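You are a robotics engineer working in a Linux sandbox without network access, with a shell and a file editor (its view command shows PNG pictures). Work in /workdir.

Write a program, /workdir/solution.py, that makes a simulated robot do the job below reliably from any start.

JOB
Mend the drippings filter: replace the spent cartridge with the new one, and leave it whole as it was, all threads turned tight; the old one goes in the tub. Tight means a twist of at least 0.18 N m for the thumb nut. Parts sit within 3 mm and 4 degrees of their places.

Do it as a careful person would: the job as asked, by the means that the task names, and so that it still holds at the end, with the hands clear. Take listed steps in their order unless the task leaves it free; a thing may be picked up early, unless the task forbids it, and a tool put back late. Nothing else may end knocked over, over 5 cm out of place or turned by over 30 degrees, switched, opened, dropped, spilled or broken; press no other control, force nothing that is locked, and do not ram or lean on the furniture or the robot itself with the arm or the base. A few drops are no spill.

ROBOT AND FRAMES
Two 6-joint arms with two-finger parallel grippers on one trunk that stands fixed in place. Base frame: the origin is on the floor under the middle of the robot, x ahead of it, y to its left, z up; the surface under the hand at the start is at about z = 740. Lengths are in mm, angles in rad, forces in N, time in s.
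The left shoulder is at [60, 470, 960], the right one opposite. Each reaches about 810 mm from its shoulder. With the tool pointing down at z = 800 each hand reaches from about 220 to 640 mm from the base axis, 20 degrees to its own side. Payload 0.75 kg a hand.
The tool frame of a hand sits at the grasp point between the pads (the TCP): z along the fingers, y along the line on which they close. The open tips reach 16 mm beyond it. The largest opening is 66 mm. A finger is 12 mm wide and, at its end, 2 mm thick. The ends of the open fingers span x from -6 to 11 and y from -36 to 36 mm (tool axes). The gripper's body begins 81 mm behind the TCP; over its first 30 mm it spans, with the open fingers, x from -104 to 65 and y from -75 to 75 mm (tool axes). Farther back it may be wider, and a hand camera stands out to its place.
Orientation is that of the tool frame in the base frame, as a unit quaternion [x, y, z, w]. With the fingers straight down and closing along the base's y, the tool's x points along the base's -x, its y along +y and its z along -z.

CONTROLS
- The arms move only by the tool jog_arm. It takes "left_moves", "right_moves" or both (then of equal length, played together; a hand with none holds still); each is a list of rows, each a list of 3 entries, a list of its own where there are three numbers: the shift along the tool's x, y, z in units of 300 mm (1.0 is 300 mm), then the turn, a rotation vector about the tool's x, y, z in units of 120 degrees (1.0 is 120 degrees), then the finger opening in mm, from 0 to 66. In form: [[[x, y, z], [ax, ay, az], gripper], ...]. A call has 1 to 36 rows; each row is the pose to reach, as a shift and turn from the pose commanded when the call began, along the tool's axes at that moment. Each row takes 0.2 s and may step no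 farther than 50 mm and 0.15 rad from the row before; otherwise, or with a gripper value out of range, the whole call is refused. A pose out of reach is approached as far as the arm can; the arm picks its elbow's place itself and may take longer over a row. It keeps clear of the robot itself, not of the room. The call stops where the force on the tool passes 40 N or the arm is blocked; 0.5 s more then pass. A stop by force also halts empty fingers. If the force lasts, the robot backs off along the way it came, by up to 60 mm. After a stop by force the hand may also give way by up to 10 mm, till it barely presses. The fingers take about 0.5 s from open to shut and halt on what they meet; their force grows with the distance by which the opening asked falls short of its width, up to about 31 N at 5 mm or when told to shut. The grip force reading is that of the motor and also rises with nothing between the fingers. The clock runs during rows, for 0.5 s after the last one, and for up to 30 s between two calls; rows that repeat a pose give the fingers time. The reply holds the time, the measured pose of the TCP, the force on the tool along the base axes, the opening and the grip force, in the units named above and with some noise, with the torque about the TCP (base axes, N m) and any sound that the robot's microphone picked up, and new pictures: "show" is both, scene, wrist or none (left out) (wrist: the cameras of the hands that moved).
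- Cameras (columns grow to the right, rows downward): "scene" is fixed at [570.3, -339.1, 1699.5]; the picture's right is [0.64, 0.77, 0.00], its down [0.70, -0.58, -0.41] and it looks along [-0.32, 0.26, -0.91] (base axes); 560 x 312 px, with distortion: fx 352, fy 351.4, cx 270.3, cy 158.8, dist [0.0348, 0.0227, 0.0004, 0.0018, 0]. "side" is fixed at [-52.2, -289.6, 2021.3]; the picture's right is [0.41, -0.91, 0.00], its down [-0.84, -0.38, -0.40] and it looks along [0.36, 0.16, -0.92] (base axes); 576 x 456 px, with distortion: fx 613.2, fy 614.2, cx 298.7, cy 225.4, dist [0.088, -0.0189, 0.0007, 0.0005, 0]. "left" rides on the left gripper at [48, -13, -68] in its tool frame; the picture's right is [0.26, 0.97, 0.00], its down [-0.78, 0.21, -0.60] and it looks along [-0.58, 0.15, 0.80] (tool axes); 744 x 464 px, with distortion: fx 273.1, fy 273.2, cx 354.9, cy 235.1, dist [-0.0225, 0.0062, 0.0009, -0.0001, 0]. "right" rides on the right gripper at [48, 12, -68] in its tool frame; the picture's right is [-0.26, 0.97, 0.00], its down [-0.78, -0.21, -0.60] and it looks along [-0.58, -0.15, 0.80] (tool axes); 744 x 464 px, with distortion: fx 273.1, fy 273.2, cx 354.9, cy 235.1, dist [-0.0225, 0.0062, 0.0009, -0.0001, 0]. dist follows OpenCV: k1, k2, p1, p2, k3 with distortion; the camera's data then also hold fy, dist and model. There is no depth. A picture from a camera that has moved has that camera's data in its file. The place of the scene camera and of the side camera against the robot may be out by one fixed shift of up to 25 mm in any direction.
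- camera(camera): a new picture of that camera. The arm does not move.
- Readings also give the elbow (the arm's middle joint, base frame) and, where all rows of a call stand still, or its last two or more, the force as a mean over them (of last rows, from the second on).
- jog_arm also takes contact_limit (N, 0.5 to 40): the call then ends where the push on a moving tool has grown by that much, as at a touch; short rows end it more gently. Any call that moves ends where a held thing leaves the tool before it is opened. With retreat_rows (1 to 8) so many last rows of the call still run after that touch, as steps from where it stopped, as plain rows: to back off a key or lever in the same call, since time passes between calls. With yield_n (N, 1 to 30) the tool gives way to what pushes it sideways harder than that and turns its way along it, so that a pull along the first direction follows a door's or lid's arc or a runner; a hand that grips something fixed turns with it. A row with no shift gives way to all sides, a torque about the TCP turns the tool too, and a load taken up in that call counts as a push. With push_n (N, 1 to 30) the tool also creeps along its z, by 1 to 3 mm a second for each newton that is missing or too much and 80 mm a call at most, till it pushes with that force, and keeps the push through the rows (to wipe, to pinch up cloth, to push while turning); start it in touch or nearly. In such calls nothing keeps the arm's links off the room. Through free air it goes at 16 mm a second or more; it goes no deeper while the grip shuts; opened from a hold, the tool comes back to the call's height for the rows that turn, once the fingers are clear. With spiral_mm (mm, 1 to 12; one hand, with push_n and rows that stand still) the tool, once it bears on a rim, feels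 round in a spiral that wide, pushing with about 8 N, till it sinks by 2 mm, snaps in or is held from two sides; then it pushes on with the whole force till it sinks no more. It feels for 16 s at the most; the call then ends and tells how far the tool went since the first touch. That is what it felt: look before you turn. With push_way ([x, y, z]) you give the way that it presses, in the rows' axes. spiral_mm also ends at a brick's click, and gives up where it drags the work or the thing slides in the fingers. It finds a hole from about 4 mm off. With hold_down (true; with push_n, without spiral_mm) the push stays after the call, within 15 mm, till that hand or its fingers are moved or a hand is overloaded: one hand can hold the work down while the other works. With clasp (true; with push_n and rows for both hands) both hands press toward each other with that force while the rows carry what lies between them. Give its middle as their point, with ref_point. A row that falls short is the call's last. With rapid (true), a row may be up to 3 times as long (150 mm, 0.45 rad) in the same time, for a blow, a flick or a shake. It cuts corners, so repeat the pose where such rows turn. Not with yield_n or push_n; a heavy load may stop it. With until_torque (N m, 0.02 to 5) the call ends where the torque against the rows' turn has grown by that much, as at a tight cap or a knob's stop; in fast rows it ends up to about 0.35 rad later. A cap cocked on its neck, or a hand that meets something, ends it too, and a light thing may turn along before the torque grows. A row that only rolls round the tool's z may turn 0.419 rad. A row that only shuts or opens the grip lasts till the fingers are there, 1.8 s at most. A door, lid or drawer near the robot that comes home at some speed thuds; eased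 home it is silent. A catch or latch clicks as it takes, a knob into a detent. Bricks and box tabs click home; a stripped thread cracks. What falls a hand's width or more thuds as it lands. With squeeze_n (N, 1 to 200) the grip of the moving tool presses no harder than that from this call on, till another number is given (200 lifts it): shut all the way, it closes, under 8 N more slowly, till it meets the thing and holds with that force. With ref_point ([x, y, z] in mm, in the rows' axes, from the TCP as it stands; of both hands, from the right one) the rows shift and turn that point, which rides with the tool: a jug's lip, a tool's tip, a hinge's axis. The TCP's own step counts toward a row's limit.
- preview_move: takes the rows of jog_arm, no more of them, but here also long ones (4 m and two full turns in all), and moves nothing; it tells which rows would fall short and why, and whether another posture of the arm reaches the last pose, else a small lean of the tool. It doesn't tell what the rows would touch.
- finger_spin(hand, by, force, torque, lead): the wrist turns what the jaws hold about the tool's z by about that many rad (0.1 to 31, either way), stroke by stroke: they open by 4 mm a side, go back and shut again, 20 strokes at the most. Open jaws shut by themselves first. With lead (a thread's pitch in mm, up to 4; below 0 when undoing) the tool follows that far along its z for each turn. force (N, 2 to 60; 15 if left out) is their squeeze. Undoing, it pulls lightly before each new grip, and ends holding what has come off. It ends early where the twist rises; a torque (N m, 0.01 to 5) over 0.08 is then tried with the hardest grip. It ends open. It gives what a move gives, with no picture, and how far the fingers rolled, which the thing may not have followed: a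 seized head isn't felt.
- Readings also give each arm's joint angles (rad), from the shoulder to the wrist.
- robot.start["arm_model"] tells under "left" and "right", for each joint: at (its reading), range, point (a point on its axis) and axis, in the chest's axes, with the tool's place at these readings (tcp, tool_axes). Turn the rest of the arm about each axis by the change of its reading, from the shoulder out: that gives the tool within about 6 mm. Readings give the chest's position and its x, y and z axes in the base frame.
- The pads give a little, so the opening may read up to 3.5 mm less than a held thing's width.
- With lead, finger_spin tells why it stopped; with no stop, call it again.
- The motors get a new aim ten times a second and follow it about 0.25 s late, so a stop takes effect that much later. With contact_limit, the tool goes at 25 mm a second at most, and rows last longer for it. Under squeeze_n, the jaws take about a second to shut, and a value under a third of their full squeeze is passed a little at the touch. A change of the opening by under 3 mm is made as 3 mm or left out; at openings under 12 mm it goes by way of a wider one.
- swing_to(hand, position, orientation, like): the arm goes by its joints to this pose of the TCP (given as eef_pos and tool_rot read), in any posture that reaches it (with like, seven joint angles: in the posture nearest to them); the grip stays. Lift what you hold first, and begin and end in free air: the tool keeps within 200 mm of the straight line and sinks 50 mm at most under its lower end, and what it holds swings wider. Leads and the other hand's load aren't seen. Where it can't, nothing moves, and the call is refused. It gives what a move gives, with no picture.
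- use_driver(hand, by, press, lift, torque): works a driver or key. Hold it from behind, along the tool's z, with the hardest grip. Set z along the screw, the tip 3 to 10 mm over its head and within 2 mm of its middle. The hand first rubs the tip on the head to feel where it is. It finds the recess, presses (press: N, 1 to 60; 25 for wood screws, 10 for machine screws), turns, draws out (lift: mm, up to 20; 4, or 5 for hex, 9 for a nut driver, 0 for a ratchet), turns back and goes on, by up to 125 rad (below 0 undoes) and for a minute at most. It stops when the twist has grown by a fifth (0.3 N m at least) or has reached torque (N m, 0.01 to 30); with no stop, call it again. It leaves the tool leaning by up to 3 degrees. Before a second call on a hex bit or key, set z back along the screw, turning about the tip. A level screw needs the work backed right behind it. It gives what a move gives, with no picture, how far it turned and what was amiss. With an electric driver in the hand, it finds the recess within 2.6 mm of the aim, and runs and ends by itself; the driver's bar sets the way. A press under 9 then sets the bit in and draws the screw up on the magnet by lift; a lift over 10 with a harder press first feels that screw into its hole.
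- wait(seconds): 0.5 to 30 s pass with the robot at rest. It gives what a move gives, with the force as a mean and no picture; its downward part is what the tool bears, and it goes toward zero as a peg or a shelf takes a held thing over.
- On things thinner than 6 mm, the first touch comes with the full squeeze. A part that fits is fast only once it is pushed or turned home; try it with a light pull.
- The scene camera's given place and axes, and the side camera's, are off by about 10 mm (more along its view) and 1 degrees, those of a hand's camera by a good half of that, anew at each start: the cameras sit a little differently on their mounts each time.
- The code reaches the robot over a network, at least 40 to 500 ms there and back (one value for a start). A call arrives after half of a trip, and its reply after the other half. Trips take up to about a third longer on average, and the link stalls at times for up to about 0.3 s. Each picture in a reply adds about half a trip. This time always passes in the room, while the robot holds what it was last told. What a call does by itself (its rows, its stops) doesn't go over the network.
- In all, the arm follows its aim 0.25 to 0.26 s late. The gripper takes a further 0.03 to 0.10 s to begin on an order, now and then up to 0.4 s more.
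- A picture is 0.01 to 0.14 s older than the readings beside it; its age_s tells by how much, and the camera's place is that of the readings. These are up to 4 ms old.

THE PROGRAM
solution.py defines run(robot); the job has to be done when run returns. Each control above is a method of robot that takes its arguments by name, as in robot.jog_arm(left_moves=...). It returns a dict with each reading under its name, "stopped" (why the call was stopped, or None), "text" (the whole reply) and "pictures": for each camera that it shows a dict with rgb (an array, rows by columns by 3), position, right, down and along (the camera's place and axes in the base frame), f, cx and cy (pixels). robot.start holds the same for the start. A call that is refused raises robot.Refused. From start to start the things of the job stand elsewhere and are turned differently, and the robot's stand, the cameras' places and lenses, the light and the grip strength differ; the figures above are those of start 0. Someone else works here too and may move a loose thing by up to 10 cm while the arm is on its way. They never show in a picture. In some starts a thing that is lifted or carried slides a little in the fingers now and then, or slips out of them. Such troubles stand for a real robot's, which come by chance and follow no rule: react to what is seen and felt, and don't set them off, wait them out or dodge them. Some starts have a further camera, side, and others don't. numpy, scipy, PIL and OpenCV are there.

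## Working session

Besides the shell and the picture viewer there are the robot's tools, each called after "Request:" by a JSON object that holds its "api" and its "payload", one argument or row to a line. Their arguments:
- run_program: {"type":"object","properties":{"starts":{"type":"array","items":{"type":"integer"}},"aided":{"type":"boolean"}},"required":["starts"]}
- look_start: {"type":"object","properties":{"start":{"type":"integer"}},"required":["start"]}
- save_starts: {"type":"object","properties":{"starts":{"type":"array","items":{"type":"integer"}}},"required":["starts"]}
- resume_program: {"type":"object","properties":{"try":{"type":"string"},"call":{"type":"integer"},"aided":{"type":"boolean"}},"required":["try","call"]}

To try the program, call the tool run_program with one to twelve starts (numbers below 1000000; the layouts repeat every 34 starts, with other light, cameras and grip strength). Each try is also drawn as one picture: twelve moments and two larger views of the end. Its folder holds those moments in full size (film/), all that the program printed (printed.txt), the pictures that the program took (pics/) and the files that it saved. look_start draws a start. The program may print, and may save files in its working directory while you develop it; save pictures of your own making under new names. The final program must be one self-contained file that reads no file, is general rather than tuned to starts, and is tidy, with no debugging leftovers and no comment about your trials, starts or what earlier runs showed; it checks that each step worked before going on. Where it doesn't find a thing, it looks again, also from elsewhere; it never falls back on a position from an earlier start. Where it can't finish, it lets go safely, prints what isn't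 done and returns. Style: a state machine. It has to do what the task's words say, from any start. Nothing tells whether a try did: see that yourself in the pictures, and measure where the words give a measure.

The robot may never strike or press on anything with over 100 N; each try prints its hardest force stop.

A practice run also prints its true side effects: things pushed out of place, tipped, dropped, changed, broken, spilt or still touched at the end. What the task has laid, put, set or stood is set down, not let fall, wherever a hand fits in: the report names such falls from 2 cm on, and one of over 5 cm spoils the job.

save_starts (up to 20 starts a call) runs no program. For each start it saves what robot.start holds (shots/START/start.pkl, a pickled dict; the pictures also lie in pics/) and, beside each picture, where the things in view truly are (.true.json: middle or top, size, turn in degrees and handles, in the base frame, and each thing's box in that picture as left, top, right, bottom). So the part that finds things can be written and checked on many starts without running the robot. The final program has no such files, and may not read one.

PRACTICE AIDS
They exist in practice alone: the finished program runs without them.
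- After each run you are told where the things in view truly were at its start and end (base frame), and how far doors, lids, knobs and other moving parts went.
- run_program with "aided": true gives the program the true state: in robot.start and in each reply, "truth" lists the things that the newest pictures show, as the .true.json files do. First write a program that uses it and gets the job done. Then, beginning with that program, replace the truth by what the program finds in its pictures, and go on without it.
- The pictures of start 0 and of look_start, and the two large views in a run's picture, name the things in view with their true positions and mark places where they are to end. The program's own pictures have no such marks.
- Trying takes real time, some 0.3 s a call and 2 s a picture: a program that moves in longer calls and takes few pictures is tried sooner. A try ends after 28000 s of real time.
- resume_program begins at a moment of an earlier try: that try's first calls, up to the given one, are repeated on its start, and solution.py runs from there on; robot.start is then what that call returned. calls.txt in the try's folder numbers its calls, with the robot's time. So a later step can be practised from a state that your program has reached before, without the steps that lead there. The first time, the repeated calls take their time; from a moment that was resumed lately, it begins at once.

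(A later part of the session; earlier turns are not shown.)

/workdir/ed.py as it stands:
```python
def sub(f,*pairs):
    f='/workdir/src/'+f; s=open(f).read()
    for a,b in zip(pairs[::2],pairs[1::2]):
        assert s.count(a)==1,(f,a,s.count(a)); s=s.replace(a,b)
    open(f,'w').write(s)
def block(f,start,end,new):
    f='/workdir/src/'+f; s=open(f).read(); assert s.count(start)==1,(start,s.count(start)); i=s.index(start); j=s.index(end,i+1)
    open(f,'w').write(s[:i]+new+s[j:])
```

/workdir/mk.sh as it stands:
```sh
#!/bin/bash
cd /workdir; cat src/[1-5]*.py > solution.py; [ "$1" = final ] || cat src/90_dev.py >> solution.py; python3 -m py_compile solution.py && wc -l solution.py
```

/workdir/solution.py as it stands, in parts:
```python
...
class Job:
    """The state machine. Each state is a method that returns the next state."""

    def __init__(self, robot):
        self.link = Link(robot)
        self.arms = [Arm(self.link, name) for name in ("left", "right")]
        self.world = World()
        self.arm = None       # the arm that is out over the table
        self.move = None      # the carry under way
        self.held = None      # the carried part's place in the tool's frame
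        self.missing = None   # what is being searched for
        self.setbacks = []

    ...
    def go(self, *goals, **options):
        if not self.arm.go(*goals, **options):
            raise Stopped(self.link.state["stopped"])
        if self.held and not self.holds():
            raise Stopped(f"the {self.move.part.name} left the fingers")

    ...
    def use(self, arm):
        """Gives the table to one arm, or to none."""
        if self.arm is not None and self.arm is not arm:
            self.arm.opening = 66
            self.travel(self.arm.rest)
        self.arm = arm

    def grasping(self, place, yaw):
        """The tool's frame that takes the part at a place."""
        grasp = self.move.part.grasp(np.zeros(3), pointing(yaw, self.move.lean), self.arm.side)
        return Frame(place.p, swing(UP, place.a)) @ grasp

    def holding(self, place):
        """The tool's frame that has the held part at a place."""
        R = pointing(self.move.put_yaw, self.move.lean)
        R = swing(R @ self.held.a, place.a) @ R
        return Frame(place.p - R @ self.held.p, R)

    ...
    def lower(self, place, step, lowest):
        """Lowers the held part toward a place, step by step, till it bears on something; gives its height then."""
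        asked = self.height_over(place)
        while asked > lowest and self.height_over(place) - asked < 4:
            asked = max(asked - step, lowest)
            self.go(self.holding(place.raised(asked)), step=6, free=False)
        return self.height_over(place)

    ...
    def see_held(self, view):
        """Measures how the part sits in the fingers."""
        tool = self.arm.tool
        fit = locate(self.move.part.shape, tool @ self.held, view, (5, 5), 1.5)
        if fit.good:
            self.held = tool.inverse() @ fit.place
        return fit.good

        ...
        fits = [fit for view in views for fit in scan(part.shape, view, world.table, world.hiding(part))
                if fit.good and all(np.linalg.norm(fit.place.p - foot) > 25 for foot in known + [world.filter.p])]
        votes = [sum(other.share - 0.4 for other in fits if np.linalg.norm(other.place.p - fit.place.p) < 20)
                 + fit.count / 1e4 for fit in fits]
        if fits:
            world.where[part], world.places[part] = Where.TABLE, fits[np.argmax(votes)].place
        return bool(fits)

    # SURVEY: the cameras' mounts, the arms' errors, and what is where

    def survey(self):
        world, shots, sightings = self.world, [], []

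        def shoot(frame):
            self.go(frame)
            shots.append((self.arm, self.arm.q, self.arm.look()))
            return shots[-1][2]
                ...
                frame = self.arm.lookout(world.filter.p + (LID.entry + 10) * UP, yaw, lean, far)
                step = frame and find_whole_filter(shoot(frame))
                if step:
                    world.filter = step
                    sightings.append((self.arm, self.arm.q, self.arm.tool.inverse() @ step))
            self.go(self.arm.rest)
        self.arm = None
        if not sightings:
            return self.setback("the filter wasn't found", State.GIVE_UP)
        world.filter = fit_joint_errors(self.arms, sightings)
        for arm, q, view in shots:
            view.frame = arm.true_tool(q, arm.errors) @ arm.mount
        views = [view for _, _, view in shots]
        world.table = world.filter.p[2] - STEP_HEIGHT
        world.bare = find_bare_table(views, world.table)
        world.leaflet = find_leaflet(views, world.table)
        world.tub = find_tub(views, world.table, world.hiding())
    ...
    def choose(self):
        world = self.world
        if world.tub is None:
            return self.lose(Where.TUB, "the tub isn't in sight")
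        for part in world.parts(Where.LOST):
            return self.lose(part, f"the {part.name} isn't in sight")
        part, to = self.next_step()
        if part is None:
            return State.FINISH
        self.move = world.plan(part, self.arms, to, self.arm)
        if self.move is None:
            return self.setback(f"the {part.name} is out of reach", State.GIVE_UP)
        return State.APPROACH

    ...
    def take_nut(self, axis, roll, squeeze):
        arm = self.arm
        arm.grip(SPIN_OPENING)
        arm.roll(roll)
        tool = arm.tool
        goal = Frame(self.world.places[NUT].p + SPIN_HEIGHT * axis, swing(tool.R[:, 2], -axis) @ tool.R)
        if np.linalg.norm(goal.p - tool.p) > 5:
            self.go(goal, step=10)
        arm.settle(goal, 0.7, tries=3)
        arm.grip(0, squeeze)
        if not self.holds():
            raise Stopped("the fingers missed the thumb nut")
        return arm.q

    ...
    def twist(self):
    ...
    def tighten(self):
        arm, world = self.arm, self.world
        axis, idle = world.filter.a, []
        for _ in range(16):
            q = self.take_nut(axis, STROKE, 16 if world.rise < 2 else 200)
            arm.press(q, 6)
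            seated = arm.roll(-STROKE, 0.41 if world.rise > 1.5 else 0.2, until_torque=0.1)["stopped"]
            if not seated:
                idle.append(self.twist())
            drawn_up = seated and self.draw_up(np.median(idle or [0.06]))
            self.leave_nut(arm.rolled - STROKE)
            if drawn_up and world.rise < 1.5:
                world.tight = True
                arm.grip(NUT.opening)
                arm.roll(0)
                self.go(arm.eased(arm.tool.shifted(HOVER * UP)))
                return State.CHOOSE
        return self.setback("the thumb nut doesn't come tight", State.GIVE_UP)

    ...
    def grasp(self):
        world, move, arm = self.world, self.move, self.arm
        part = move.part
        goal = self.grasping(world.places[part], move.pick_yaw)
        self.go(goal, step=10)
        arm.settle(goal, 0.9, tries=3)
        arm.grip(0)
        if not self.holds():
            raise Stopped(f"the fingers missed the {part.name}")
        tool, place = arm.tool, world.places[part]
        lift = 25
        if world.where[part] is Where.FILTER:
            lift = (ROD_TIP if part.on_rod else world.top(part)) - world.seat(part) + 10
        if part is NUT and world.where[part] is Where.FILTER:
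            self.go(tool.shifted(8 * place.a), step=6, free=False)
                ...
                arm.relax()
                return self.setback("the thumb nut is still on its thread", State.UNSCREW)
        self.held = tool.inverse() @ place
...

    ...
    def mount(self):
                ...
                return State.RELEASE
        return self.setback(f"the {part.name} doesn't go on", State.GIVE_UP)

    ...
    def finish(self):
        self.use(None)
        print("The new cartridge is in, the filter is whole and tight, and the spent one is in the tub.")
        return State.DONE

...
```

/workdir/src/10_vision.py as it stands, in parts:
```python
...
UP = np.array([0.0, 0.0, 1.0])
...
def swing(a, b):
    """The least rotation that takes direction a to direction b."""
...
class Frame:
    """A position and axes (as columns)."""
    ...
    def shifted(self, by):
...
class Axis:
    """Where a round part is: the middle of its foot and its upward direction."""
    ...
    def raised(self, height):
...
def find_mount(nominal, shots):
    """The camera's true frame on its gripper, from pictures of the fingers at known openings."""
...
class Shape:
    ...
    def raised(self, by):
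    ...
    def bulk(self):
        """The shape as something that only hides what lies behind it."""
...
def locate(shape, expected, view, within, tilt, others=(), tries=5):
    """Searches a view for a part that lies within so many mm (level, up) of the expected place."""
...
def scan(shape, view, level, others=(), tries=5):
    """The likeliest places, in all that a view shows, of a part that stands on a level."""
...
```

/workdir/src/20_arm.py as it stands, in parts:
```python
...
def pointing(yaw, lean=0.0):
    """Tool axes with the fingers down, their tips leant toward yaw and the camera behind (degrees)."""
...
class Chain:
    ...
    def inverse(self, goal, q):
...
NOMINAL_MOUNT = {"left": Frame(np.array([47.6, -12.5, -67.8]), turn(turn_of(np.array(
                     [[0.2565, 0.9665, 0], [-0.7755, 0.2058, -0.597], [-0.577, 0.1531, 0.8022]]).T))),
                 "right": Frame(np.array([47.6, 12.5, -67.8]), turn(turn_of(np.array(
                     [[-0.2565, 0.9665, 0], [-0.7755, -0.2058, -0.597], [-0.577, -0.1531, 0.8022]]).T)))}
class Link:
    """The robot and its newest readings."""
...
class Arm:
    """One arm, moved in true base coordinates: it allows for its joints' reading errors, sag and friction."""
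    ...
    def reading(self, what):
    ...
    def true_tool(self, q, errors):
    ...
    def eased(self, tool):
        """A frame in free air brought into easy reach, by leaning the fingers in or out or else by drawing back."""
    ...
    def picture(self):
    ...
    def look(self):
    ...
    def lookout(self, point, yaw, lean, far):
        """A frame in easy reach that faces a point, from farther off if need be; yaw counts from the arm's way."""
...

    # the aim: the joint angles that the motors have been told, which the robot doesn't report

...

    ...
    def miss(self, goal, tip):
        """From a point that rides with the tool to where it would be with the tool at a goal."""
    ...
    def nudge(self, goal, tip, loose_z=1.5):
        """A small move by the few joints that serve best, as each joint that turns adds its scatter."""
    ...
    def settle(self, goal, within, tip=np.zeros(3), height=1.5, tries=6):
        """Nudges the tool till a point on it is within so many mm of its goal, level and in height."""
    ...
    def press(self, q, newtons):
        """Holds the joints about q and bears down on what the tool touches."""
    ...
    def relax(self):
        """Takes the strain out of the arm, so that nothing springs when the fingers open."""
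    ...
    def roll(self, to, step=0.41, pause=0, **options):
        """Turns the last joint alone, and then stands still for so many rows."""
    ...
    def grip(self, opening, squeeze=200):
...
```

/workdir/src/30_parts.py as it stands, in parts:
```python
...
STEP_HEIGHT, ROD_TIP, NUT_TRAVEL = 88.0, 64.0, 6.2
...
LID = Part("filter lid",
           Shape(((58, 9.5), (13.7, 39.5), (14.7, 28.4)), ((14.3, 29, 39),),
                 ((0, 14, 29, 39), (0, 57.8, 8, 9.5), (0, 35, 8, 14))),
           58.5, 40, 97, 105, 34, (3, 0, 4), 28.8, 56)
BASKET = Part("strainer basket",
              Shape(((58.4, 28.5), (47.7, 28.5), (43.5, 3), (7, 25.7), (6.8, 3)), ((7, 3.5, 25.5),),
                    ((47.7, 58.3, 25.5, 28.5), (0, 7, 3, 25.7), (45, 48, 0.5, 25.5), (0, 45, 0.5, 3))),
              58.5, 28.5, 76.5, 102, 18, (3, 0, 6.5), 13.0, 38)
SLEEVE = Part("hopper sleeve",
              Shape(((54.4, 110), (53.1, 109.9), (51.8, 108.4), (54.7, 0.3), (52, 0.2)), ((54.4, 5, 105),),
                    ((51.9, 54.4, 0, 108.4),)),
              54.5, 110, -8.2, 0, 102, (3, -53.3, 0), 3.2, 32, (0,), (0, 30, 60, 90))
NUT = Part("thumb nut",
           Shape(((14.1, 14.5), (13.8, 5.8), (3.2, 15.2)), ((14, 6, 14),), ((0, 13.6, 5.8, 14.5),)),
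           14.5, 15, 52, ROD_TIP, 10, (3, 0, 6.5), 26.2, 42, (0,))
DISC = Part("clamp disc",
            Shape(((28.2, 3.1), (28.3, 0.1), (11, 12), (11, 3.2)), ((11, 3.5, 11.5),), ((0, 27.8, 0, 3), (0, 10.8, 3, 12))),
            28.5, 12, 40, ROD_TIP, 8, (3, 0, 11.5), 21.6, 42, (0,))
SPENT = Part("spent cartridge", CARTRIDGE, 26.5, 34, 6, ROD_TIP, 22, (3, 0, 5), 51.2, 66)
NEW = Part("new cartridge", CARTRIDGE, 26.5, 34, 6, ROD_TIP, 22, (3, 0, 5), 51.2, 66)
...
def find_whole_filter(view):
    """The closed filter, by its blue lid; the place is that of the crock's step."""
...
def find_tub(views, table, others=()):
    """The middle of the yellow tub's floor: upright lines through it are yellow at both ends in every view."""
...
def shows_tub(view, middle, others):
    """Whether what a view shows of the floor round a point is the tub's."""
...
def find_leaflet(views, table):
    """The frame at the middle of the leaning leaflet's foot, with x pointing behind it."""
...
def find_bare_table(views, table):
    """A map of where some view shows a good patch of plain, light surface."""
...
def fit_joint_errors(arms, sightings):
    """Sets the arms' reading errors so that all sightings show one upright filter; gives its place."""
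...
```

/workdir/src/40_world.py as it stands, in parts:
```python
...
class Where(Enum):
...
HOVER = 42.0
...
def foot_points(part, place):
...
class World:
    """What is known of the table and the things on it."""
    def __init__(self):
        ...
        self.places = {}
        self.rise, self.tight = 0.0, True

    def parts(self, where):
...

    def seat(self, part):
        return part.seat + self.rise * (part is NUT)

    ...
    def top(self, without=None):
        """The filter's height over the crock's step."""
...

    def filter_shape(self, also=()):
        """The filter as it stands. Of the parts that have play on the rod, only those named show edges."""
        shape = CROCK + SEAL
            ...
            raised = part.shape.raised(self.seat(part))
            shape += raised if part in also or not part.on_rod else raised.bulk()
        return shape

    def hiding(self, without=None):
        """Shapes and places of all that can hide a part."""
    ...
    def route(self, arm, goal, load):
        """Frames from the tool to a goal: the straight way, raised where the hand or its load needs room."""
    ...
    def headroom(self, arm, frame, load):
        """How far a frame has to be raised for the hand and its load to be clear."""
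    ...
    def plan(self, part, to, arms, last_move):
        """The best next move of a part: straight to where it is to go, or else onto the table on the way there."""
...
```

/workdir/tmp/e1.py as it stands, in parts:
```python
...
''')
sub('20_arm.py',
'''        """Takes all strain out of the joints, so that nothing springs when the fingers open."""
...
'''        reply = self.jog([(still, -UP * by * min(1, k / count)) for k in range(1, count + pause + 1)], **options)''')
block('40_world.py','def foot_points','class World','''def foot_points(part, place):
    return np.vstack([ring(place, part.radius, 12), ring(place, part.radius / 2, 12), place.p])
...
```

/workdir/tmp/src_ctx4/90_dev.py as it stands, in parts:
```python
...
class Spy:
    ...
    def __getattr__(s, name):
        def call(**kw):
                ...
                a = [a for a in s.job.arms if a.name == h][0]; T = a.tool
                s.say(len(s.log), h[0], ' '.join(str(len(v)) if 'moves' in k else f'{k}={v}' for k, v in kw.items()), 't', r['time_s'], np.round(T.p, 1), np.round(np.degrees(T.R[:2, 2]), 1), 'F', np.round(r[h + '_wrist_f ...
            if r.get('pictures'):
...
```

```bash
cd /workdir && cat > src/50_job.py <<'EOF'


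# ------------------------------------------------------------------ the job

class State(Enum):
    SURVEY = auto()
    CHOOSE = auto()
    SEARCH = auto()
    APPROACH = auto()
    UNSCREW = auto()
    GRASP = auto()
    SET_DOWN = auto()
    MOUNT = auto()
    RELEASE = auto()
    TIGHTEN = auto()
    RECOVER = auto()
    FINISH = auto()
    GIVE_UP = auto()
    DONE = auto()


class Stopped(Exception):
    """The robot broke off a move, or the fingers don't hold what they should."""


ASSEMBLY = (NEW, DISC, NUT, SLEEVE, BASKET, LID)
MOST_SETBACKS, MOST_REPEATS = 30, 5
STROKE, THREAD_PITCH, SPIN_HEIGHT, SPIN_OPENING = 2.6, 1.0, 14.0, 38
SLIPPING_SQUEEZE, FULL_SQUEEZE = 16, 200
TWIST = 0.40      # as read, with the wrist's friction in it
OVER_ALL = 275.0  # the fingers' height over the table that clears whatever stands on it


class Job:
    """The state machine. Each state is a method that returns the next state."""

    def __init__(self, robot):
        self.link = Link(robot)
        self.arms = [Arm(self.link, name) for name in ("left", "right")]
        self.world = World()
        self.arm = None       # the arm that is out over the table
        self.move = None      # the carry under way
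        self.held = None      # the carried part's place in the tool's frame
        self.missing = None   # the filter or the tub, while it isn't where it was
        self.redo = None      # a part that has to come off the filter again
        self.setbacks = []
        self.failure = None   # why the job is being given up

    def run(self):
        state = State.SURVEY
        while state is not State.DONE:
            state = self.step(state)

    def step(self, state):
        try:
            return getattr(self, state.name.lower())()
        except (Stopped, self.link.robot.Refused) as trouble:
            return self.setback(str(trouble), State.RECOVER)

    def setback(self, why, state=State.CHOOSE):
        self.setbacks.append(why)
        too_often = self.setbacks.count(why) > MOST_REPEATS or len(self.setbacks) > MOST_SETBACKS
        return State.GIVE_UP if too_often or self.failure else state

    def lose(self, thing):
        if thing in (Where.FILTER, Where.TUB):
            self.missing = thing
        else:
            self.world.lose(thing)
        return self.setback(f"the {thing.name.lower()} isn't where it was")

    # moving

    def go(self, *goals, **options):
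        if not self.arm.go(*goals, **options):
            raise Stopped(self.link.state["stopped"])
        self.check_hold()

    def holds(self):
        part = self.move.part
        return abs(self.arm.gap - part.width) < min(4, 0.6 * part.width)

    def check_hold(self):
        if self.held and not self.holds():
            raise Stopped(f"the {self.move.part.name} left the fingers")

    def travel(self, goal):
        load = foot_points(self.move.part, self.held) if self.held else np.zeros((0, 3))
        self.go(*self.world.route(self.arm, self.arm.eased(goal), load))

    def rise(self, by, step=20):
        self.go(self.arm.eased(self.arm.tool.shifted(by * UP)), step=step)

    def use(self, arm):
        """Gives the table to one arm, or to none."""
        if self.arm is not None and self.arm is not arm:
            self.arm.opening = 66
            self.travel(self.arm.rest)
        self.arm = arm

    def let_go(self):
        """Opens the fingers and draws them straight up."""
        self.arm.relax()
        self.arm.grip(self.move.part.opening)
        self.held = None
        self.rise(HOVER)

    def grasping(self, place, yaw):
        """The tool's frame that takes the part at a place."""
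        grasp = self.move.part.grasp(np.zeros(3), pointing(yaw, self.move.lean), self.arm.side)
        return Frame(place.p, swing(UP, place.a)) @ grasp

    def holding(self, place):
        """The tool's frame that has the held part at a place."""
        R = pointing(self.move.put_yaw, self.move.lean)
        R = swing(R @ self.held.a, place.a) @ R
        return Frame(place.p - R @ self.held.p, R)

    def height_over(self, place):
        return ((self.arm.tool @ self.held).p - place.p) @ place.a

    def lower(self, place, step, lowest):
        """Lowers the held part toward a place, step by step, till it bears on something; gives its height then."""
        asked = self.height_over(place)
        while asked > lowest and self.height_over(place) - asked < 4:
            asked = max(asked - step, lowest)
            self.go(self.holding(place.raised(asked)), step=6, free=False)
        return self.height_over(place)

    # seeing

    def carried(self):
        return [(self.move.part.shape, self.arm.tool @ self.held)] if self.held else []

    def see_filter(self, view, within):
        world = self.world
        fit = locate(world.filter_shape(), Axis(world.filter.p, UP), view, within, 1.2, self.carried())
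        if fit.good:
            world.filter = fit.place
        return fit.good

    def see(self, part, view, within):
        """Finds a part anew near its known place, and gives what is amiss: the part, the filter under it, or nothing."""
        world = self.world
        mounted = world.where[part] is Where.FILTER
        if mounted and not self.see_filter(view, within):
            return Where.FILTER
        expected = world.place(part) if mounted else Axis(world.place(part).p, UP)
        fit = locate(part.shape, expected, view, (3, 2.5) if mounted else within, 1.2, world.hiding(part))
        if not fit.good:
            return part
        world.places[part] = fit.place
        if part is NUT and mounted:
            world.rise = (fit.place.p - world.filter.p) @ world.filter.a - NUT.seat
        return None

    def see_held(self, view):
        """Measures how the part sits in the fingers."""
        tool = self.arm.tool
        fit = locate(self.move.part.shape, tool @ self.held, view, (5, 5), 1.5)
        if fit.good:
            self.held = tool.inverse() @ fit.place
        return fit.good

    def spot(self, shape, views, level, others, taken):
        """Where the views agree on a shape that stands on a level, away from the places that are taken."""
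        fits = [fit for view in views for fit in scan(shape, view, level, others)
                if fit.sure and all(np.linalg.norm((fit.place.p - foot)[:2]) > 25 for foot in taken)]
        votes = [sum(other.share - 0.4 for other in fits if np.linalg.norm(other.place.p - fit.place.p) < 20)
                 + fit.count / 1e4 for fit in fits]
        return fits[np.argmax(votes)].place if fits else None

    def spot_part(self, part, views):
        world = self.world
        taken = [world.places[other].p for other in world.parts(Where.TABLE) + world.parts(Where.TUB)]
        place = self.spot(part.shape, views, world.table, world.hiding(), taken + [world.filter.p])
        if place:
            in_tub = world.tub is not None and np.linalg.norm(place.p - world.tub) < 55
            world.where[part], world.places[part] = Where.TUB if in_tub else Where.TABLE, place
        return bool(place)

    # SURVEY: the cameras' mounts, the arms' errors, and what is where

    def survey(self):
        world, shots, sightings = self.world, [], []

        def shoot(frame):
            self.go(frame)
            shots.append((self.arm, self.arm.q, self.arm.look()))
            return shots[-1][2]

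        for self.arm in self.arms:
            self.go(self.arm.rest)
        for self.arm in self.arms:
            self.calibrate()
            for frame in self.arm.overviews():
                view = shoot(frame)
                world.filter = world.filter or find_whole_filter(view)
                if world.filter:
                    break
            self.go(self.arm.rest)
        for self.arm in self.arms if world.filter else ():
            for yaw, lean, far in ((35, 15, 200), (0, 0, 160), (-35, 15, 200)):
                frame = self.arm.lookout(world.filter.p + (LID.entry + 10) * UP, yaw, lean, far)
                step = frame and find_whole_filter(shoot(frame))
                if step:
                    world.filter = step
                    sightings.append((self.arm, self.arm.q, self.arm.tool.inverse() @ step))
            self.go(self.arm.rest)
        self.arm = None
        if not sightings:
            world.filter = None
            return self.setback("the filter wasn't found", State.SURVEY)
        world.filter = fit_joint_errors(self.arms, sightings)
        for arm, q, view in shots:
            view.frame = arm.true_tool(q, arm.errors) @ arm.mount
        views = [view for _, _, view in shots]
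        world.table = world.filter.p[2] - STEP_HEIGHT
        world.bare = find_bare_table(views, world.table)
        world.leaflet = find_leaflet(views, world.table)
        world.tub = find_tub(views, world.table, world.hiding())
        self.missing = Where.TUB if world.tub is None else None
        self.spot_part(NEW, views)
        return State.CHOOSE

    def calibrate(self):
        arm = self.arm
        for yaw in (25, 0, 50):
            self.go(Frame(np.array([270, 290 * arm.side, 1090.0]), pointing(-yaw * arm.side)))
            shots = [(arm.grip(opening), arm.picture()) for opening in (44, 66)]
            arm.mount, share = find_mount(NOMINAL_MOUNT[arm.name], [(picture, gap) for gap, picture in shots[::-1]])
            if share > 0.8:
                break

    # CHOOSE: the next part, and how to carry it

    def next_step(self):
        world = self.world
        if self.held and (self.missing or self.redo or self.failure):
            return self.move.part, Where.TABLE
        if self.redo and world.where[self.redo] is Where.FILTER:
            return self.redo, Where.TABLE
        if world.where[SPENT] is Where.FILTER:
            part = self.move.part if self.held else max(world.parts(Where.FILTER), key=lambda part: part.seat + part.height)
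            return part, Where.TUB if part is SPENT else Where.TABLE
        if world.where[SPENT] is not Where.TUB:
            return SPENT, Where.TUB
        for part in ASSEMBLY:
            if world.where[part] is not Where.FILTER or (part is NUT and not world.tight):
                return part, Where.FILTER
        return None, None

    def choose(self):
        world = self.world
        if world.bare is None:
            return State.SURVEY
        if not self.held and (self.missing or world.parts(Where.LOST)):
            return State.SEARCH
        part, to = self.next_step()
        if part is None:
            return State.FINISH
        move = world.plan(part, to, self.arms, self.move)
        if move is None:
            return self.setback(f"the {part.name} is out of reach", State.GIVE_UP)
        self.move = move
        return self.put_state() if self.held else State.APPROACH

    def put_state(self):
        return State.MOUNT if self.move.to is Where.FILTER else State.SET_DOWN

    # SEARCH: for what has been moved or dropped, first round its last place and then all over the table

    def search(self):
        world = self.world
        thing = self.missing or world.parts(Where.LOST)[0]
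        views = []
        for arm, frame in self.lookouts(world.last_seen(thing)):
            if self.arm is not None and self.arm.tool.p[2] < world.table + OVER_ALL - 10:
                self.rise(world.table + OVER_ALL - self.arm.tool.p[2], step=35)
            self.use(arm)
            arm.opening = 66
            frame = frame.shifted(max(0, world.table + OVER_ALL - frame.p[2]) * UP)
            self.travel(frame.shifted(world.headroom(arm, frame, np.zeros((0, 3))) * UP))
            views.append(arm.look())
            if len(views) > 1 and self.recognise(thing, views[-3:]):
                return State.CHOOSE
        return self.setback(f"the {thing.name.lower()} wasn't found")

    def lookouts(self, point):
        arms = self.arms if point is None else sorted(self.arms, key=lambda arm: np.linalg.norm(point - arm.chain.shoulder))
        for arm in arms:
            near = [arm.lookout(point, yaw, 0, 380) for yaw in (25, -25, 0) if point is not None]
            for frame in near + arm.overviews():
                if frame:
                    yield arm, frame

    def recognise(self, thing, views):
        world = self.world
        if thing is Where.TUB:
            tub = find_tub(views, world.table, world.hiding())
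            world.tub, self.missing = (world.tub, thing) if tub is None else (tub, None)
            return tub is not None
        if thing is Where.FILTER:
            place = self.spot(world.filter_shape(), views, world.table + STEP_HEIGHT, (), ())
            world.filter, self.missing = (place, None) if place else (world.filter, thing)
            return bool(place)
        if self.spot_part(thing, views):
            return True
        seat = world.filter.raised(world.seat(thing))
        if any(locate(thing.shape, seat, view, (8, 5), 1.2, world.hiding()).sure for view in views):
            world.where[thing] = Where.FILTER
        return world.where[thing] is Where.FILTER

    # APPROACH: the open fingers come down round the part, guided by the hand's camera

    def approach(self):
        world, move = self.world, self.move
        part, arm = move.part, move.arm
        self.use(arm)
        arm.opening = part.opening
        if move.to is Where.FILTER and not part.on_rod:
            self.travel(self.grasping(world.filter.raised(part.entry + 25), move.put_yaw))
            if not self.see_filter(arm.look(), (18, 12)):
                return self.lose(Where.FILTER)
        self.travel(self.grasping(world.place(part), move.pick_yaw).shifted(HOVER * UP))
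        amiss = self.see(part, arm.look(), (20, 12))
        if not amiss:
            self.go(self.grasping(world.places[part], move.pick_yaw).shifted(16 * world.places[part].a), step=15)
            amiss = self.see(part, arm.look(), (5, 5))
        if amiss:
            return self.lose(amiss)
        if part is NUT and world.where[NUT] is Where.FILTER:
            if move.to is Where.FILTER:
                return State.TIGHTEN
            if not world.nut_free:
                return State.UNSCREW
        return State.GRASP

    # UNSCREW and TIGHTEN: strokes of the last joint, with the nut pressed down so that the crock stays put

    def take_nut(self, roll, squeeze):
        arm, world = self.arm, self.world
        arm.grip(SPIN_OPENING)
        arm.roll(roll)
        tool = arm.tool
        goal = Frame(world.filter.p + (world.seat(NUT) + SPIN_HEIGHT) * UP, swing(tool.R[:, 2], -UP) @ tool.R)
        if np.linalg.norm(goal.p - tool.p) > 5:
            self.go(goal, step=10)
        arm.settle(goal, 1.0, tries=3)
        arm.grip(0, squeeze)
        if not self.holds():
            raise Stopped("the fingers missed the thumb nut")
        return arm.q

    def count_turn(self, turned):
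        self.world.rise = np.clip(self.world.rise + turned * THREAD_PITCH / (2 * np.pi), 0, NUT_TRAVEL)

    def ease_nut(self):
        """After a stroke: checks where the crock stands, and takes the strain out of the joints."""
        self.see_filter(self.arm.look(), (4, 3))
        self.arm.relax()

    def leave_nut(self):
        self.arm.grip(NUT.opening)
        self.arm.roll(0)
        self.rise(HOVER / 2)

    def unscrew(self):
        arm, world = self.arm, self.world
        for _ in range(math.ceil((NUT_TRAVEL - world.rise + 1.2) / THREAD_PITCH * np.pi / STROKE)):
            q = self.take_nut(-STROKE, FULL_SQUEEZE)
            if world.rise < 1.5:
                arm.press(q, 14)
                arm.roll(0.6 - STROKE, 0.1)
            world.tight = False
            arm.press(q, 6)
            arm.roll(STROKE)
            self.count_turn(2 * STROKE)
            self.ease_nut()
        self.leave_nut()
        world.nut_free = True
        return State.APPROACH

    def tighten(self):
        arm, world = self.arm, self.world
        world.nut_free = drawn_up = False
        for _ in range(math.ceil((world.rise + 3) / THREAD_PITCH * np.pi / STROKE)):
            arm.press(self.take_nut(STROKE, SLIPPING_SQUEEZE), 6)
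            resists = arm.roll(-STROKE, 0.41 if world.rise > 1.5 else 0.25, until_torque=0.1)["stopped"]
            self.count_turn(arm.rolled - STROKE)
            drawn_up = resists and world.rise < 1.5 and self.draw_up()
            self.ease_nut()
            if drawn_up:
                break
        self.leave_nut()
        amiss = self.see(NUT, arm.look(), (5, 5))
        if amiss:
            return self.lose(amiss)
        world.tight = drawn_up and world.rise < 2
        if not world.tight and world.rise > 3.5:
            self.redo = NUT
        return State.CHOOSE if world.tight else self.setback("the thumb nut doesn't come tight")

    def draw_up(self):
        """Turns the seated nut on in small steps; True once two readings running show the twist."""
        arm, twists = self.arm, [0]
        arm.grip(0, FULL_SQUEEZE)
        arm.press(arm.q, 14)
        while arm.rolled > -STROKE - 0.25 and len(twists) < 40:
            arm.roll(arm.rolled - (0.06 if twists[-1] < 0.7 * TWIST else 0.03), pause=3)
            twists.append(arm.reading("ft_torque")[2])
            if min(twists[-2:]) > TWIST or twists[-1] > 1.4 * TWIST:
                return True
        return False

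    # GRASP: take hold, and lift the part clear

    def grasp(self):
        world, move, arm = self.world, self.move, self.arm
        part = move.part
        place, mounted = world.places[part], world.where[part] is Where.FILTER
        goal = self.grasping(place, move.pick_yaw)
        self.go(goal, step=10)
        arm.settle(goal, 0.9, tries=3)
        arm.grip(0)
        if not self.holds():
            raise Stopped(f"the fingers missed the {part.name}")
        tool = arm.tool
        lift = (ROD_TIP if part.on_rod else world.top(part)) - world.seat(part) + 10 if mounted else 25
        if part is NUT and mounted:
            self.go(tool.shifted(8 * place.a), step=6, free=False)
            if (arm.tool.p - tool.p) @ place.a < 4:
                world.nut_free = False
                raise Stopped("the thumb nut is still on its thread")
        self.held = tool.inverse() @ place
        world.where[part] = Where.HAND
        self.go(tool.shifted(lift * place.a), step=12)
        self.see_held(arm.look())
        return self.put_state()

    # SET_DOWN, MOUNT and RELEASE

    def set_down(self):
        move = self.move
        spot = Axis(move.foot, UP)
        self.travel(self.holding(spot.raised(60 if move.to is Where.TUB else 25)))
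        view = self.arm.look()
        self.see_held(view)
        if move.to is Where.TUB and not shows_tub(view, move.foot, self.carried()):
            return self.lose(Where.TUB)
        self.go(self.holding(spot.raised(8)), step=15)
        self.lower(spot, 5, -28)
        return State.RELEASE

    def mount(self):
        world, arm, part = self.world, self.arm, self.move.part
        seat = part.seat + NUT_TRAVEL * (part is NUT)
        self.travel(self.holding(world.filter.raised(max(world.top(), part.entry) + 18)))
        view = arm.look()
        self.see_held(view)
        if part.on_rod and not self.see_filter(view, (18, 12)):
            return self.lose(Where.FILTER)
        for _ in range(3):
            self.line_up()
            arm.nudge(self.holding(world.filter.raised(max(part.entry - 4, seat))), self.held.p, 0.6)
            if abs(self.lower(world.filter.raised(seat), 11, -8) + 1) < 3.5:
                return State.RELEASE
        self.go(self.holding(world.filter.raised(max(world.top(), part.entry) + 18)), step=12)
        self.redo = part
        return self.setback(f"the {part.name} doesn't go on")

    def line_up(self):
        """Brings the held part just over what guides it, and onto the filter's axis."""
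        world, arm, part = self.world, self.arm, self.move.part

        def goal():
            return self.holding(world.filter.raised(part.entry + 4))

        self.go(goal(), step=12)
        for _ in range(3):
            arm.settle(goal(), 0.5, self.held.p, tries=4)
            self.check_hold()
            view = arm.look()
            self.see_held(view)
            if part.on_rod or part is SLEEVE:
                self.see_filter(view, (4, 4))
            if np.linalg.norm(arm.miss(goal(), self.held.p)[:2]) < 0.8:
                break

    def release(self):
        world, move, arm = self.world, self.move, self.arm
        part = move.part
        self.check_hold()
        world.places[part], world.where[part], self.redo = arm.tool @ self.held, move.to, None
        if part is NUT:
            world.rise, world.nut_free = NUT_TRAVEL, True
        self.let_go()
        if self.failure:
            return State.GIVE_UP
        amiss = self.see(part, arm.look(), (8, 6))
        return self.lose(amiss) if amiss else State.CHOOSE

    # RECOVER, FINISH and GIVE_UP

    def recover(self):
        arm, world = self.arm, self.world
        if self.move is None or arm is None:
            return State.CHOOSE
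        if self.held:
            arm.grip(0)
            if self.holds():
                self.rise(20)
                return State.CHOOSE
            world.places[self.move.part] = arm.tool @ self.held
            world.lose(self.move.part)
        self.let_go()
        return State.CHOOSE

    def finish(self):
        self.use(None)
        print("The new cartridge is in, the filter is whole and tight, and the spent one is in the tub.")
        return State.DONE

    def give_up(self):
        world, first = self.world, self.failure is None
        self.failure = self.failure or self.setbacks[-1]
        if first and self.held and self.holds():
            return State.CHOOSE
        try:
            if self.held and self.holds():
                self.lower(Axis(np.r_[(self.arm.tool @ self.held).p[:2], world.table], UP), 8, -10)
            if self.move and self.arm:
                self.let_go()
                self.use(None)
        except (Stopped, self.link.robot.Refused) as trouble:
            print(f"The hand couldn't be drawn back: {trouble}.")
        undone = ["the spent cartridge isn't in the tub"] * (world.where[SPENT] is not Where.TUB)
        undone += [f"the {part.name} isn't on the filter" for part in ASSEMBLY if world.where[part] is not Where.FILTER]
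        undone += ["the thumb nut isn't tight"] * (not world.tight)
        print(f"Given up, as {self.failure}. Not done: {'; '.join(undone) or 'the last check'}.")
        return State.DONE


def run(robot):
    Job(robot).run()
EOF
cat > tmp/e2.py <<'EOF'
import sys; sys.path.insert(0,'/workdir')
from ed import *
sub('40_world.py','''        self.rise, self.tight = 0.0, True
''','''        self.rise, self.tight, self.nut_free = 0.0, True, False
''','''    def seat(self, part):''','''    def lose(self, part):
        self.places[part], self.where[part] = self.place(part), Where.LOST

    def last_seen(self, thing):
        if thing is Where.FILTER:
            return self.filter.p
        if thing is Where.TUB:
            return self.tub
        return np.r_[self.places[thing].p[:2], self.table] if thing in self.places else None

    def seat(self, part):''',
'''    def filter_shape(self, also=()):
        """The filter as it stands. Of the parts that have play on the rod, only those named show edges."""''',
'''    def filter_shape(self):
        """The filter as it stands, without the edges of the parts that have play on the rod."""''',
'''raised if part in also or not part.on_rod else raised.bulk()''','''raised.bulk() if part.on_rod else raised''')
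sub('20_arm.py','''    # the aim: the joint''','''    def overviews(self):
        """High frames that between them show this arm's half of the table."""
        return [Frame(np.array([290, 200 * self.side, 1110.0]), pointing(-yaw * self.side, 25)) for yaw in (45, 15, 75)]

    # the aim: the joint''')
EOF
python3 tmp/e2.py && ./mk.sh
```

```text
1759 solution.py
```

Request:
{"api": "run_program", "payload": {
  "starts": [12,0,5,7],
  "aided": true
}}

```text
start 12: the program ran to its end; ended at 1085 s after 534 calls; force stops 0; side effects: none; picture: runs/025_start12/film.png
truly, at the start (base frame, mm): drippings crock middle [398.0, 119.0, 816.0], turned -155.0 degrees; new cartridge middle [421.0, -105.0, 757.0], turned 80.0 degrees; hopper sleeve middle [398.0, 119.0, 875.0], turned -155.0 degrees; strainer basket middle [398.0, 119.0, 918.0], turned -155.0 degrees; filter lid middle [398.0, 119.0, 945.0], turned -155.0 degrees; scrap top [280.0, -168.0, 744.0], turned -103.0 degrees; tub middle [280.0, -168.0, 760.0], turned -103.0 degrees
truly, at the end (base frame, mm): drippings crock middle [398.0, 121.0, 816.0], turned -157.0 degrees; new cartridge middle [398.0, 120.0, 851.0], turned -173.0 degrees; hopper sleeve middle [398.0, 120.0, 875.0], turned -153.0 degrees; strainer basket middle [397.0, 121.0, 918.0], turned -153.0 degrees; filter lid middle [397.0, 121.0, 945.0], turned 142.0 degrees; spent cartridge middle [283.0, -174.0, 761.0], turned -141.0 degrees; scrap top [280.0, -169.0, 744.0], turned -103.0 degrees; kit label middle [347.0, 650.0, 815.0], turned -90.0 degrees; tub middle [280.0, -169.0, 760.0], turned -103.0 degrees; label feeder middle [373.0, 650.0, 777.0], turned -90.0 degrees
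truly, parts that move: green box right inner wall turns from 90 (shut) to 0 (open) degrees: 0 at the start, 0 to 0 on the way, 0 at the end; green box right wall top turns from 90 (shut) to 0 (open) degrees: 0 at the start, 0 to 0 on the way, 0 at the end; green box right back ear turns from 90 (shut) to 0 (open) degrees: 0 at the start, 0 to 0 on the way, 0 at the end; green box right outer wall turns from 90 (shut) to 0 (open) degrees: 0 at the start, 0 to 0 on the way, 0 at the end; green box right lid wing turns from 90 (shut) to 0 (open) degrees: 0 at the start, 0 to 0 on the way, 0 at the end
setback at call 190 GRASP stopped in row 4 (left hand): the held thing left the tool; the commanded pose is now the measured one
setback at call 293 GRASP stopped in row 4 (left hand): the held thing left the tool; the commanded pose is now the measured one
setback at call 503 APPROACH the filter lid isn't where it was
The new cartridge is in, the filter is whole and tight, and the spent one is in the tub.

start 0: the program ran to its end; ended at 835 s after 489 calls; force stops 0; side effects: none; picture: runs/025_start0/film.png
truly, at the start (base frame, mm): drippings crock middle [397.0, 43.0, 816.0], turned -112.0 degrees; new cartridge middle [396.0, -121.0, 757.0], turned -10.0 degrees; hopper sleeve middle [397.0, 43.0, 875.0], turned -112.0 degrees; strainer basket middle [397.0, 43.0, 918.0], turned -112.0 degrees; filter lid middle [397.0, 43.0, 945.0], turned -112.0 degrees; scrap top [355.0, -305.0, 744.0], turned -113.0 degrees; tub middle [355.0, -305.0, 760.0], turned -113.0 degrees
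truly, at the end (base frame, mm): drippings crock middle [392.0, 44.0, 816.0], turned -116.0 degrees; hopper sleeve middle [393.0, 43.0, 875.0], turned -115.0 degrees; filter lid middle [394.0, 42.0, 945.0], turned -111.0 degrees; spent cartridge middle [353.0, -298.0, 761.0], turned -67.0 degrees; scrap top [357.0, -303.0, 744.0], turned -113.0 degrees; tub middle [357.0, -303.0, 760.0], turned -113.0 degrees; kit label middle [347.0, 650.0, 815.0], turned -90.0 degrees; label feeder middle [373.0, 650.0, 777.0], turned -90.0 degrees
truly, parts that move: green box right inner wall turns from 90 (shut) to 0 (open) degrees: 0 at the start, 0 to 0 on the way, 0 at the end; green box right wall top turns from 90 (shut) to 0 (open) degrees: 0 at the start, 0 to 0 on the way, 0 at the end; green box right back ear turns from 90 (shut) to 0 (open) degrees: 0 at the start, 0 to 0 on the way, 0 at the end; green box right outer wall turns from 90 (shut) to 0 (open) degrees: 0 at the start, 0 to 0 on the way, 0 at the end; green box right lid wing turns from 90 (shut) to 0 (open) degrees: 0 at the start, 0 to 0 on the way, 0 at the end
The new cartridge is in, the filter is whole and tight, and the spent one is in the tub.

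start 5: the program ran to its end; ended at 828 s after 496 calls; force stops 0; side effects: none; picture: runs/025_start5/film.png
truly, at the start (base frame, mm): drippings crock middle [305.0, -70.0, 816.0], turned -81.0 degrees; new cartridge middle [498.0, 73.0, 757.0], turned 81.0 degrees; hopper sleeve middle [305.0, -70.0, 875.0], turned -81.0 degrees; strainer basket middle [305.0, -70.0, 918.0], turned -81.0 degrees; filter lid middle [305.0, -70.0, 945.0], turned -81.0 degrees; scrap top [398.0, -280.0, 744.0], turned -114.0 degrees; tub middle [398.0, -280.0, 760.0], turned -114.0 degrees
truly, at the end (base frame, mm): drippings crock middle [306.0, -74.0, 816.0], turned -85.0 degrees; red seal disc middle [306.0, -74.0, 831.0], turned -85.0 degrees; new cartridge middle [306.0, -74.0, 851.0], turned 53.0 degrees; clamp disc middle [305.0, -74.0, 874.0], turned -108.0 degrees; hopper sleeve middle [305.0, -75.0, 875.0], turned -83.0 degrees; strainer basket middle [305.0, -75.0, 918.0], turned -82.0 degrees; filter lid middle [304.0, -74.0, 945.0], turned -87.0 degrees; thumb nut middle [306.0, -74.0, 887.0], turned -96.0 degrees; spent cartridge middle [399.0, -281.0, 761.0], turned -111.0 degrees; scrap top [401.0, -278.0, 744.0], turned -114.0 degrees; tub middle [401.0, -278.0, 760.0], turned -114.0 degrees; kit label middle [347.0, 650.0, 815.0], turned -90.0 degrees; label feeder middle [373.0, 650.0, 777.0], turned -90.0 degrees
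The new cartridge is in, the filter is whole and tight, and the spent one is in the tub.

start 7: the program ran to its end; ended at 1026 s after 638 calls; force stops 0; side effects: none; picture: runs/025_start7/film.png
truly, at the start (base frame, mm): drippings crock middle [385.0, 102.0, 816.0], turned -77.0 degrees; new cartridge middle [499.0, -94.0, 757.0], turned -65.0 degrees; hopper sleeve middle [385.0, 102.0, 875.0], turned -77.0 degrees; strainer basket middle [385.0, 102.0, 918.0], turned -77.0 degrees; filter lid middle [385.0, 102.0, 945.0], turned -77.0 degrees; scrap top [340.0, -158.0, 744.0], turned 133.0 degrees; tub middle [340.0, -158.0, 760.0], turned 133.0 degrees
truly, at the end (base frame, mm): drippings crock middle [382.0, 103.0, 816.0], turned -80.0 degrees; new cartridge middle [382.0, 104.0, 851.0], turned -120.0 degrees; hopper sleeve middle [381.0, 103.0, 875.0], turned -106.0 degrees; strainer basket middle [381.0, 104.0, 918.0], turned -79.0 degrees; filter lid middle [380.0, 104.0, 945.0], turned -78.0 degrees; spent cartridge middle [340.0, -160.0, 761.0], turned -1.0 degrees; scrap top [343.0, -155.0, 744.0], turned 133.0 degrees; kit label middle [347.0, 650.0, 815.0], turned -90.0 degrees; tub middle [343.0, -155.0, 760.0], turned 133.0 degrees; label feeder middle [373.0, 650.0, 777.0], turned -90.0 degrees
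truly, parts that move: green box right inner wall turns from 90 (shut) to 0 (open) degrees: 0 at the start, 0 to 0 on the way, 0 at the end; green box right lid wing turns from 90 (shut) to 0 (open) degrees: 0 at the start, 0 to 0 on the way, 0 at the end; green box right back ear turns from 90 (shut) to 0 (open) degrees: 0 at the start, 0 to 0 on the way, 0 at the end; green box right wall top turns from 90 (shut) to 0 (open) degrees: 0 at the start, 0 to 0 on the way, 0 at the end; green box right outer wall turns from 90 (shut) to 0 (open) degrees: 0 at the start, 0 to 0 on the way, 0 at the end; green box right front ear turns from 90 (shut) to 0 (open) degrees: -0 at the start, -0 to -0 on the way, -0 at the end
setback at call 217 SET_DOWN the tub isn't where it was
setback at call 283 APPROACH the clamp disc isn't where it was
setback at call 530 MOUNT the hopper sleeve doesn't go on
The new cartridge is in, the filter is whole and tight, and the spent one is in the tub.
```

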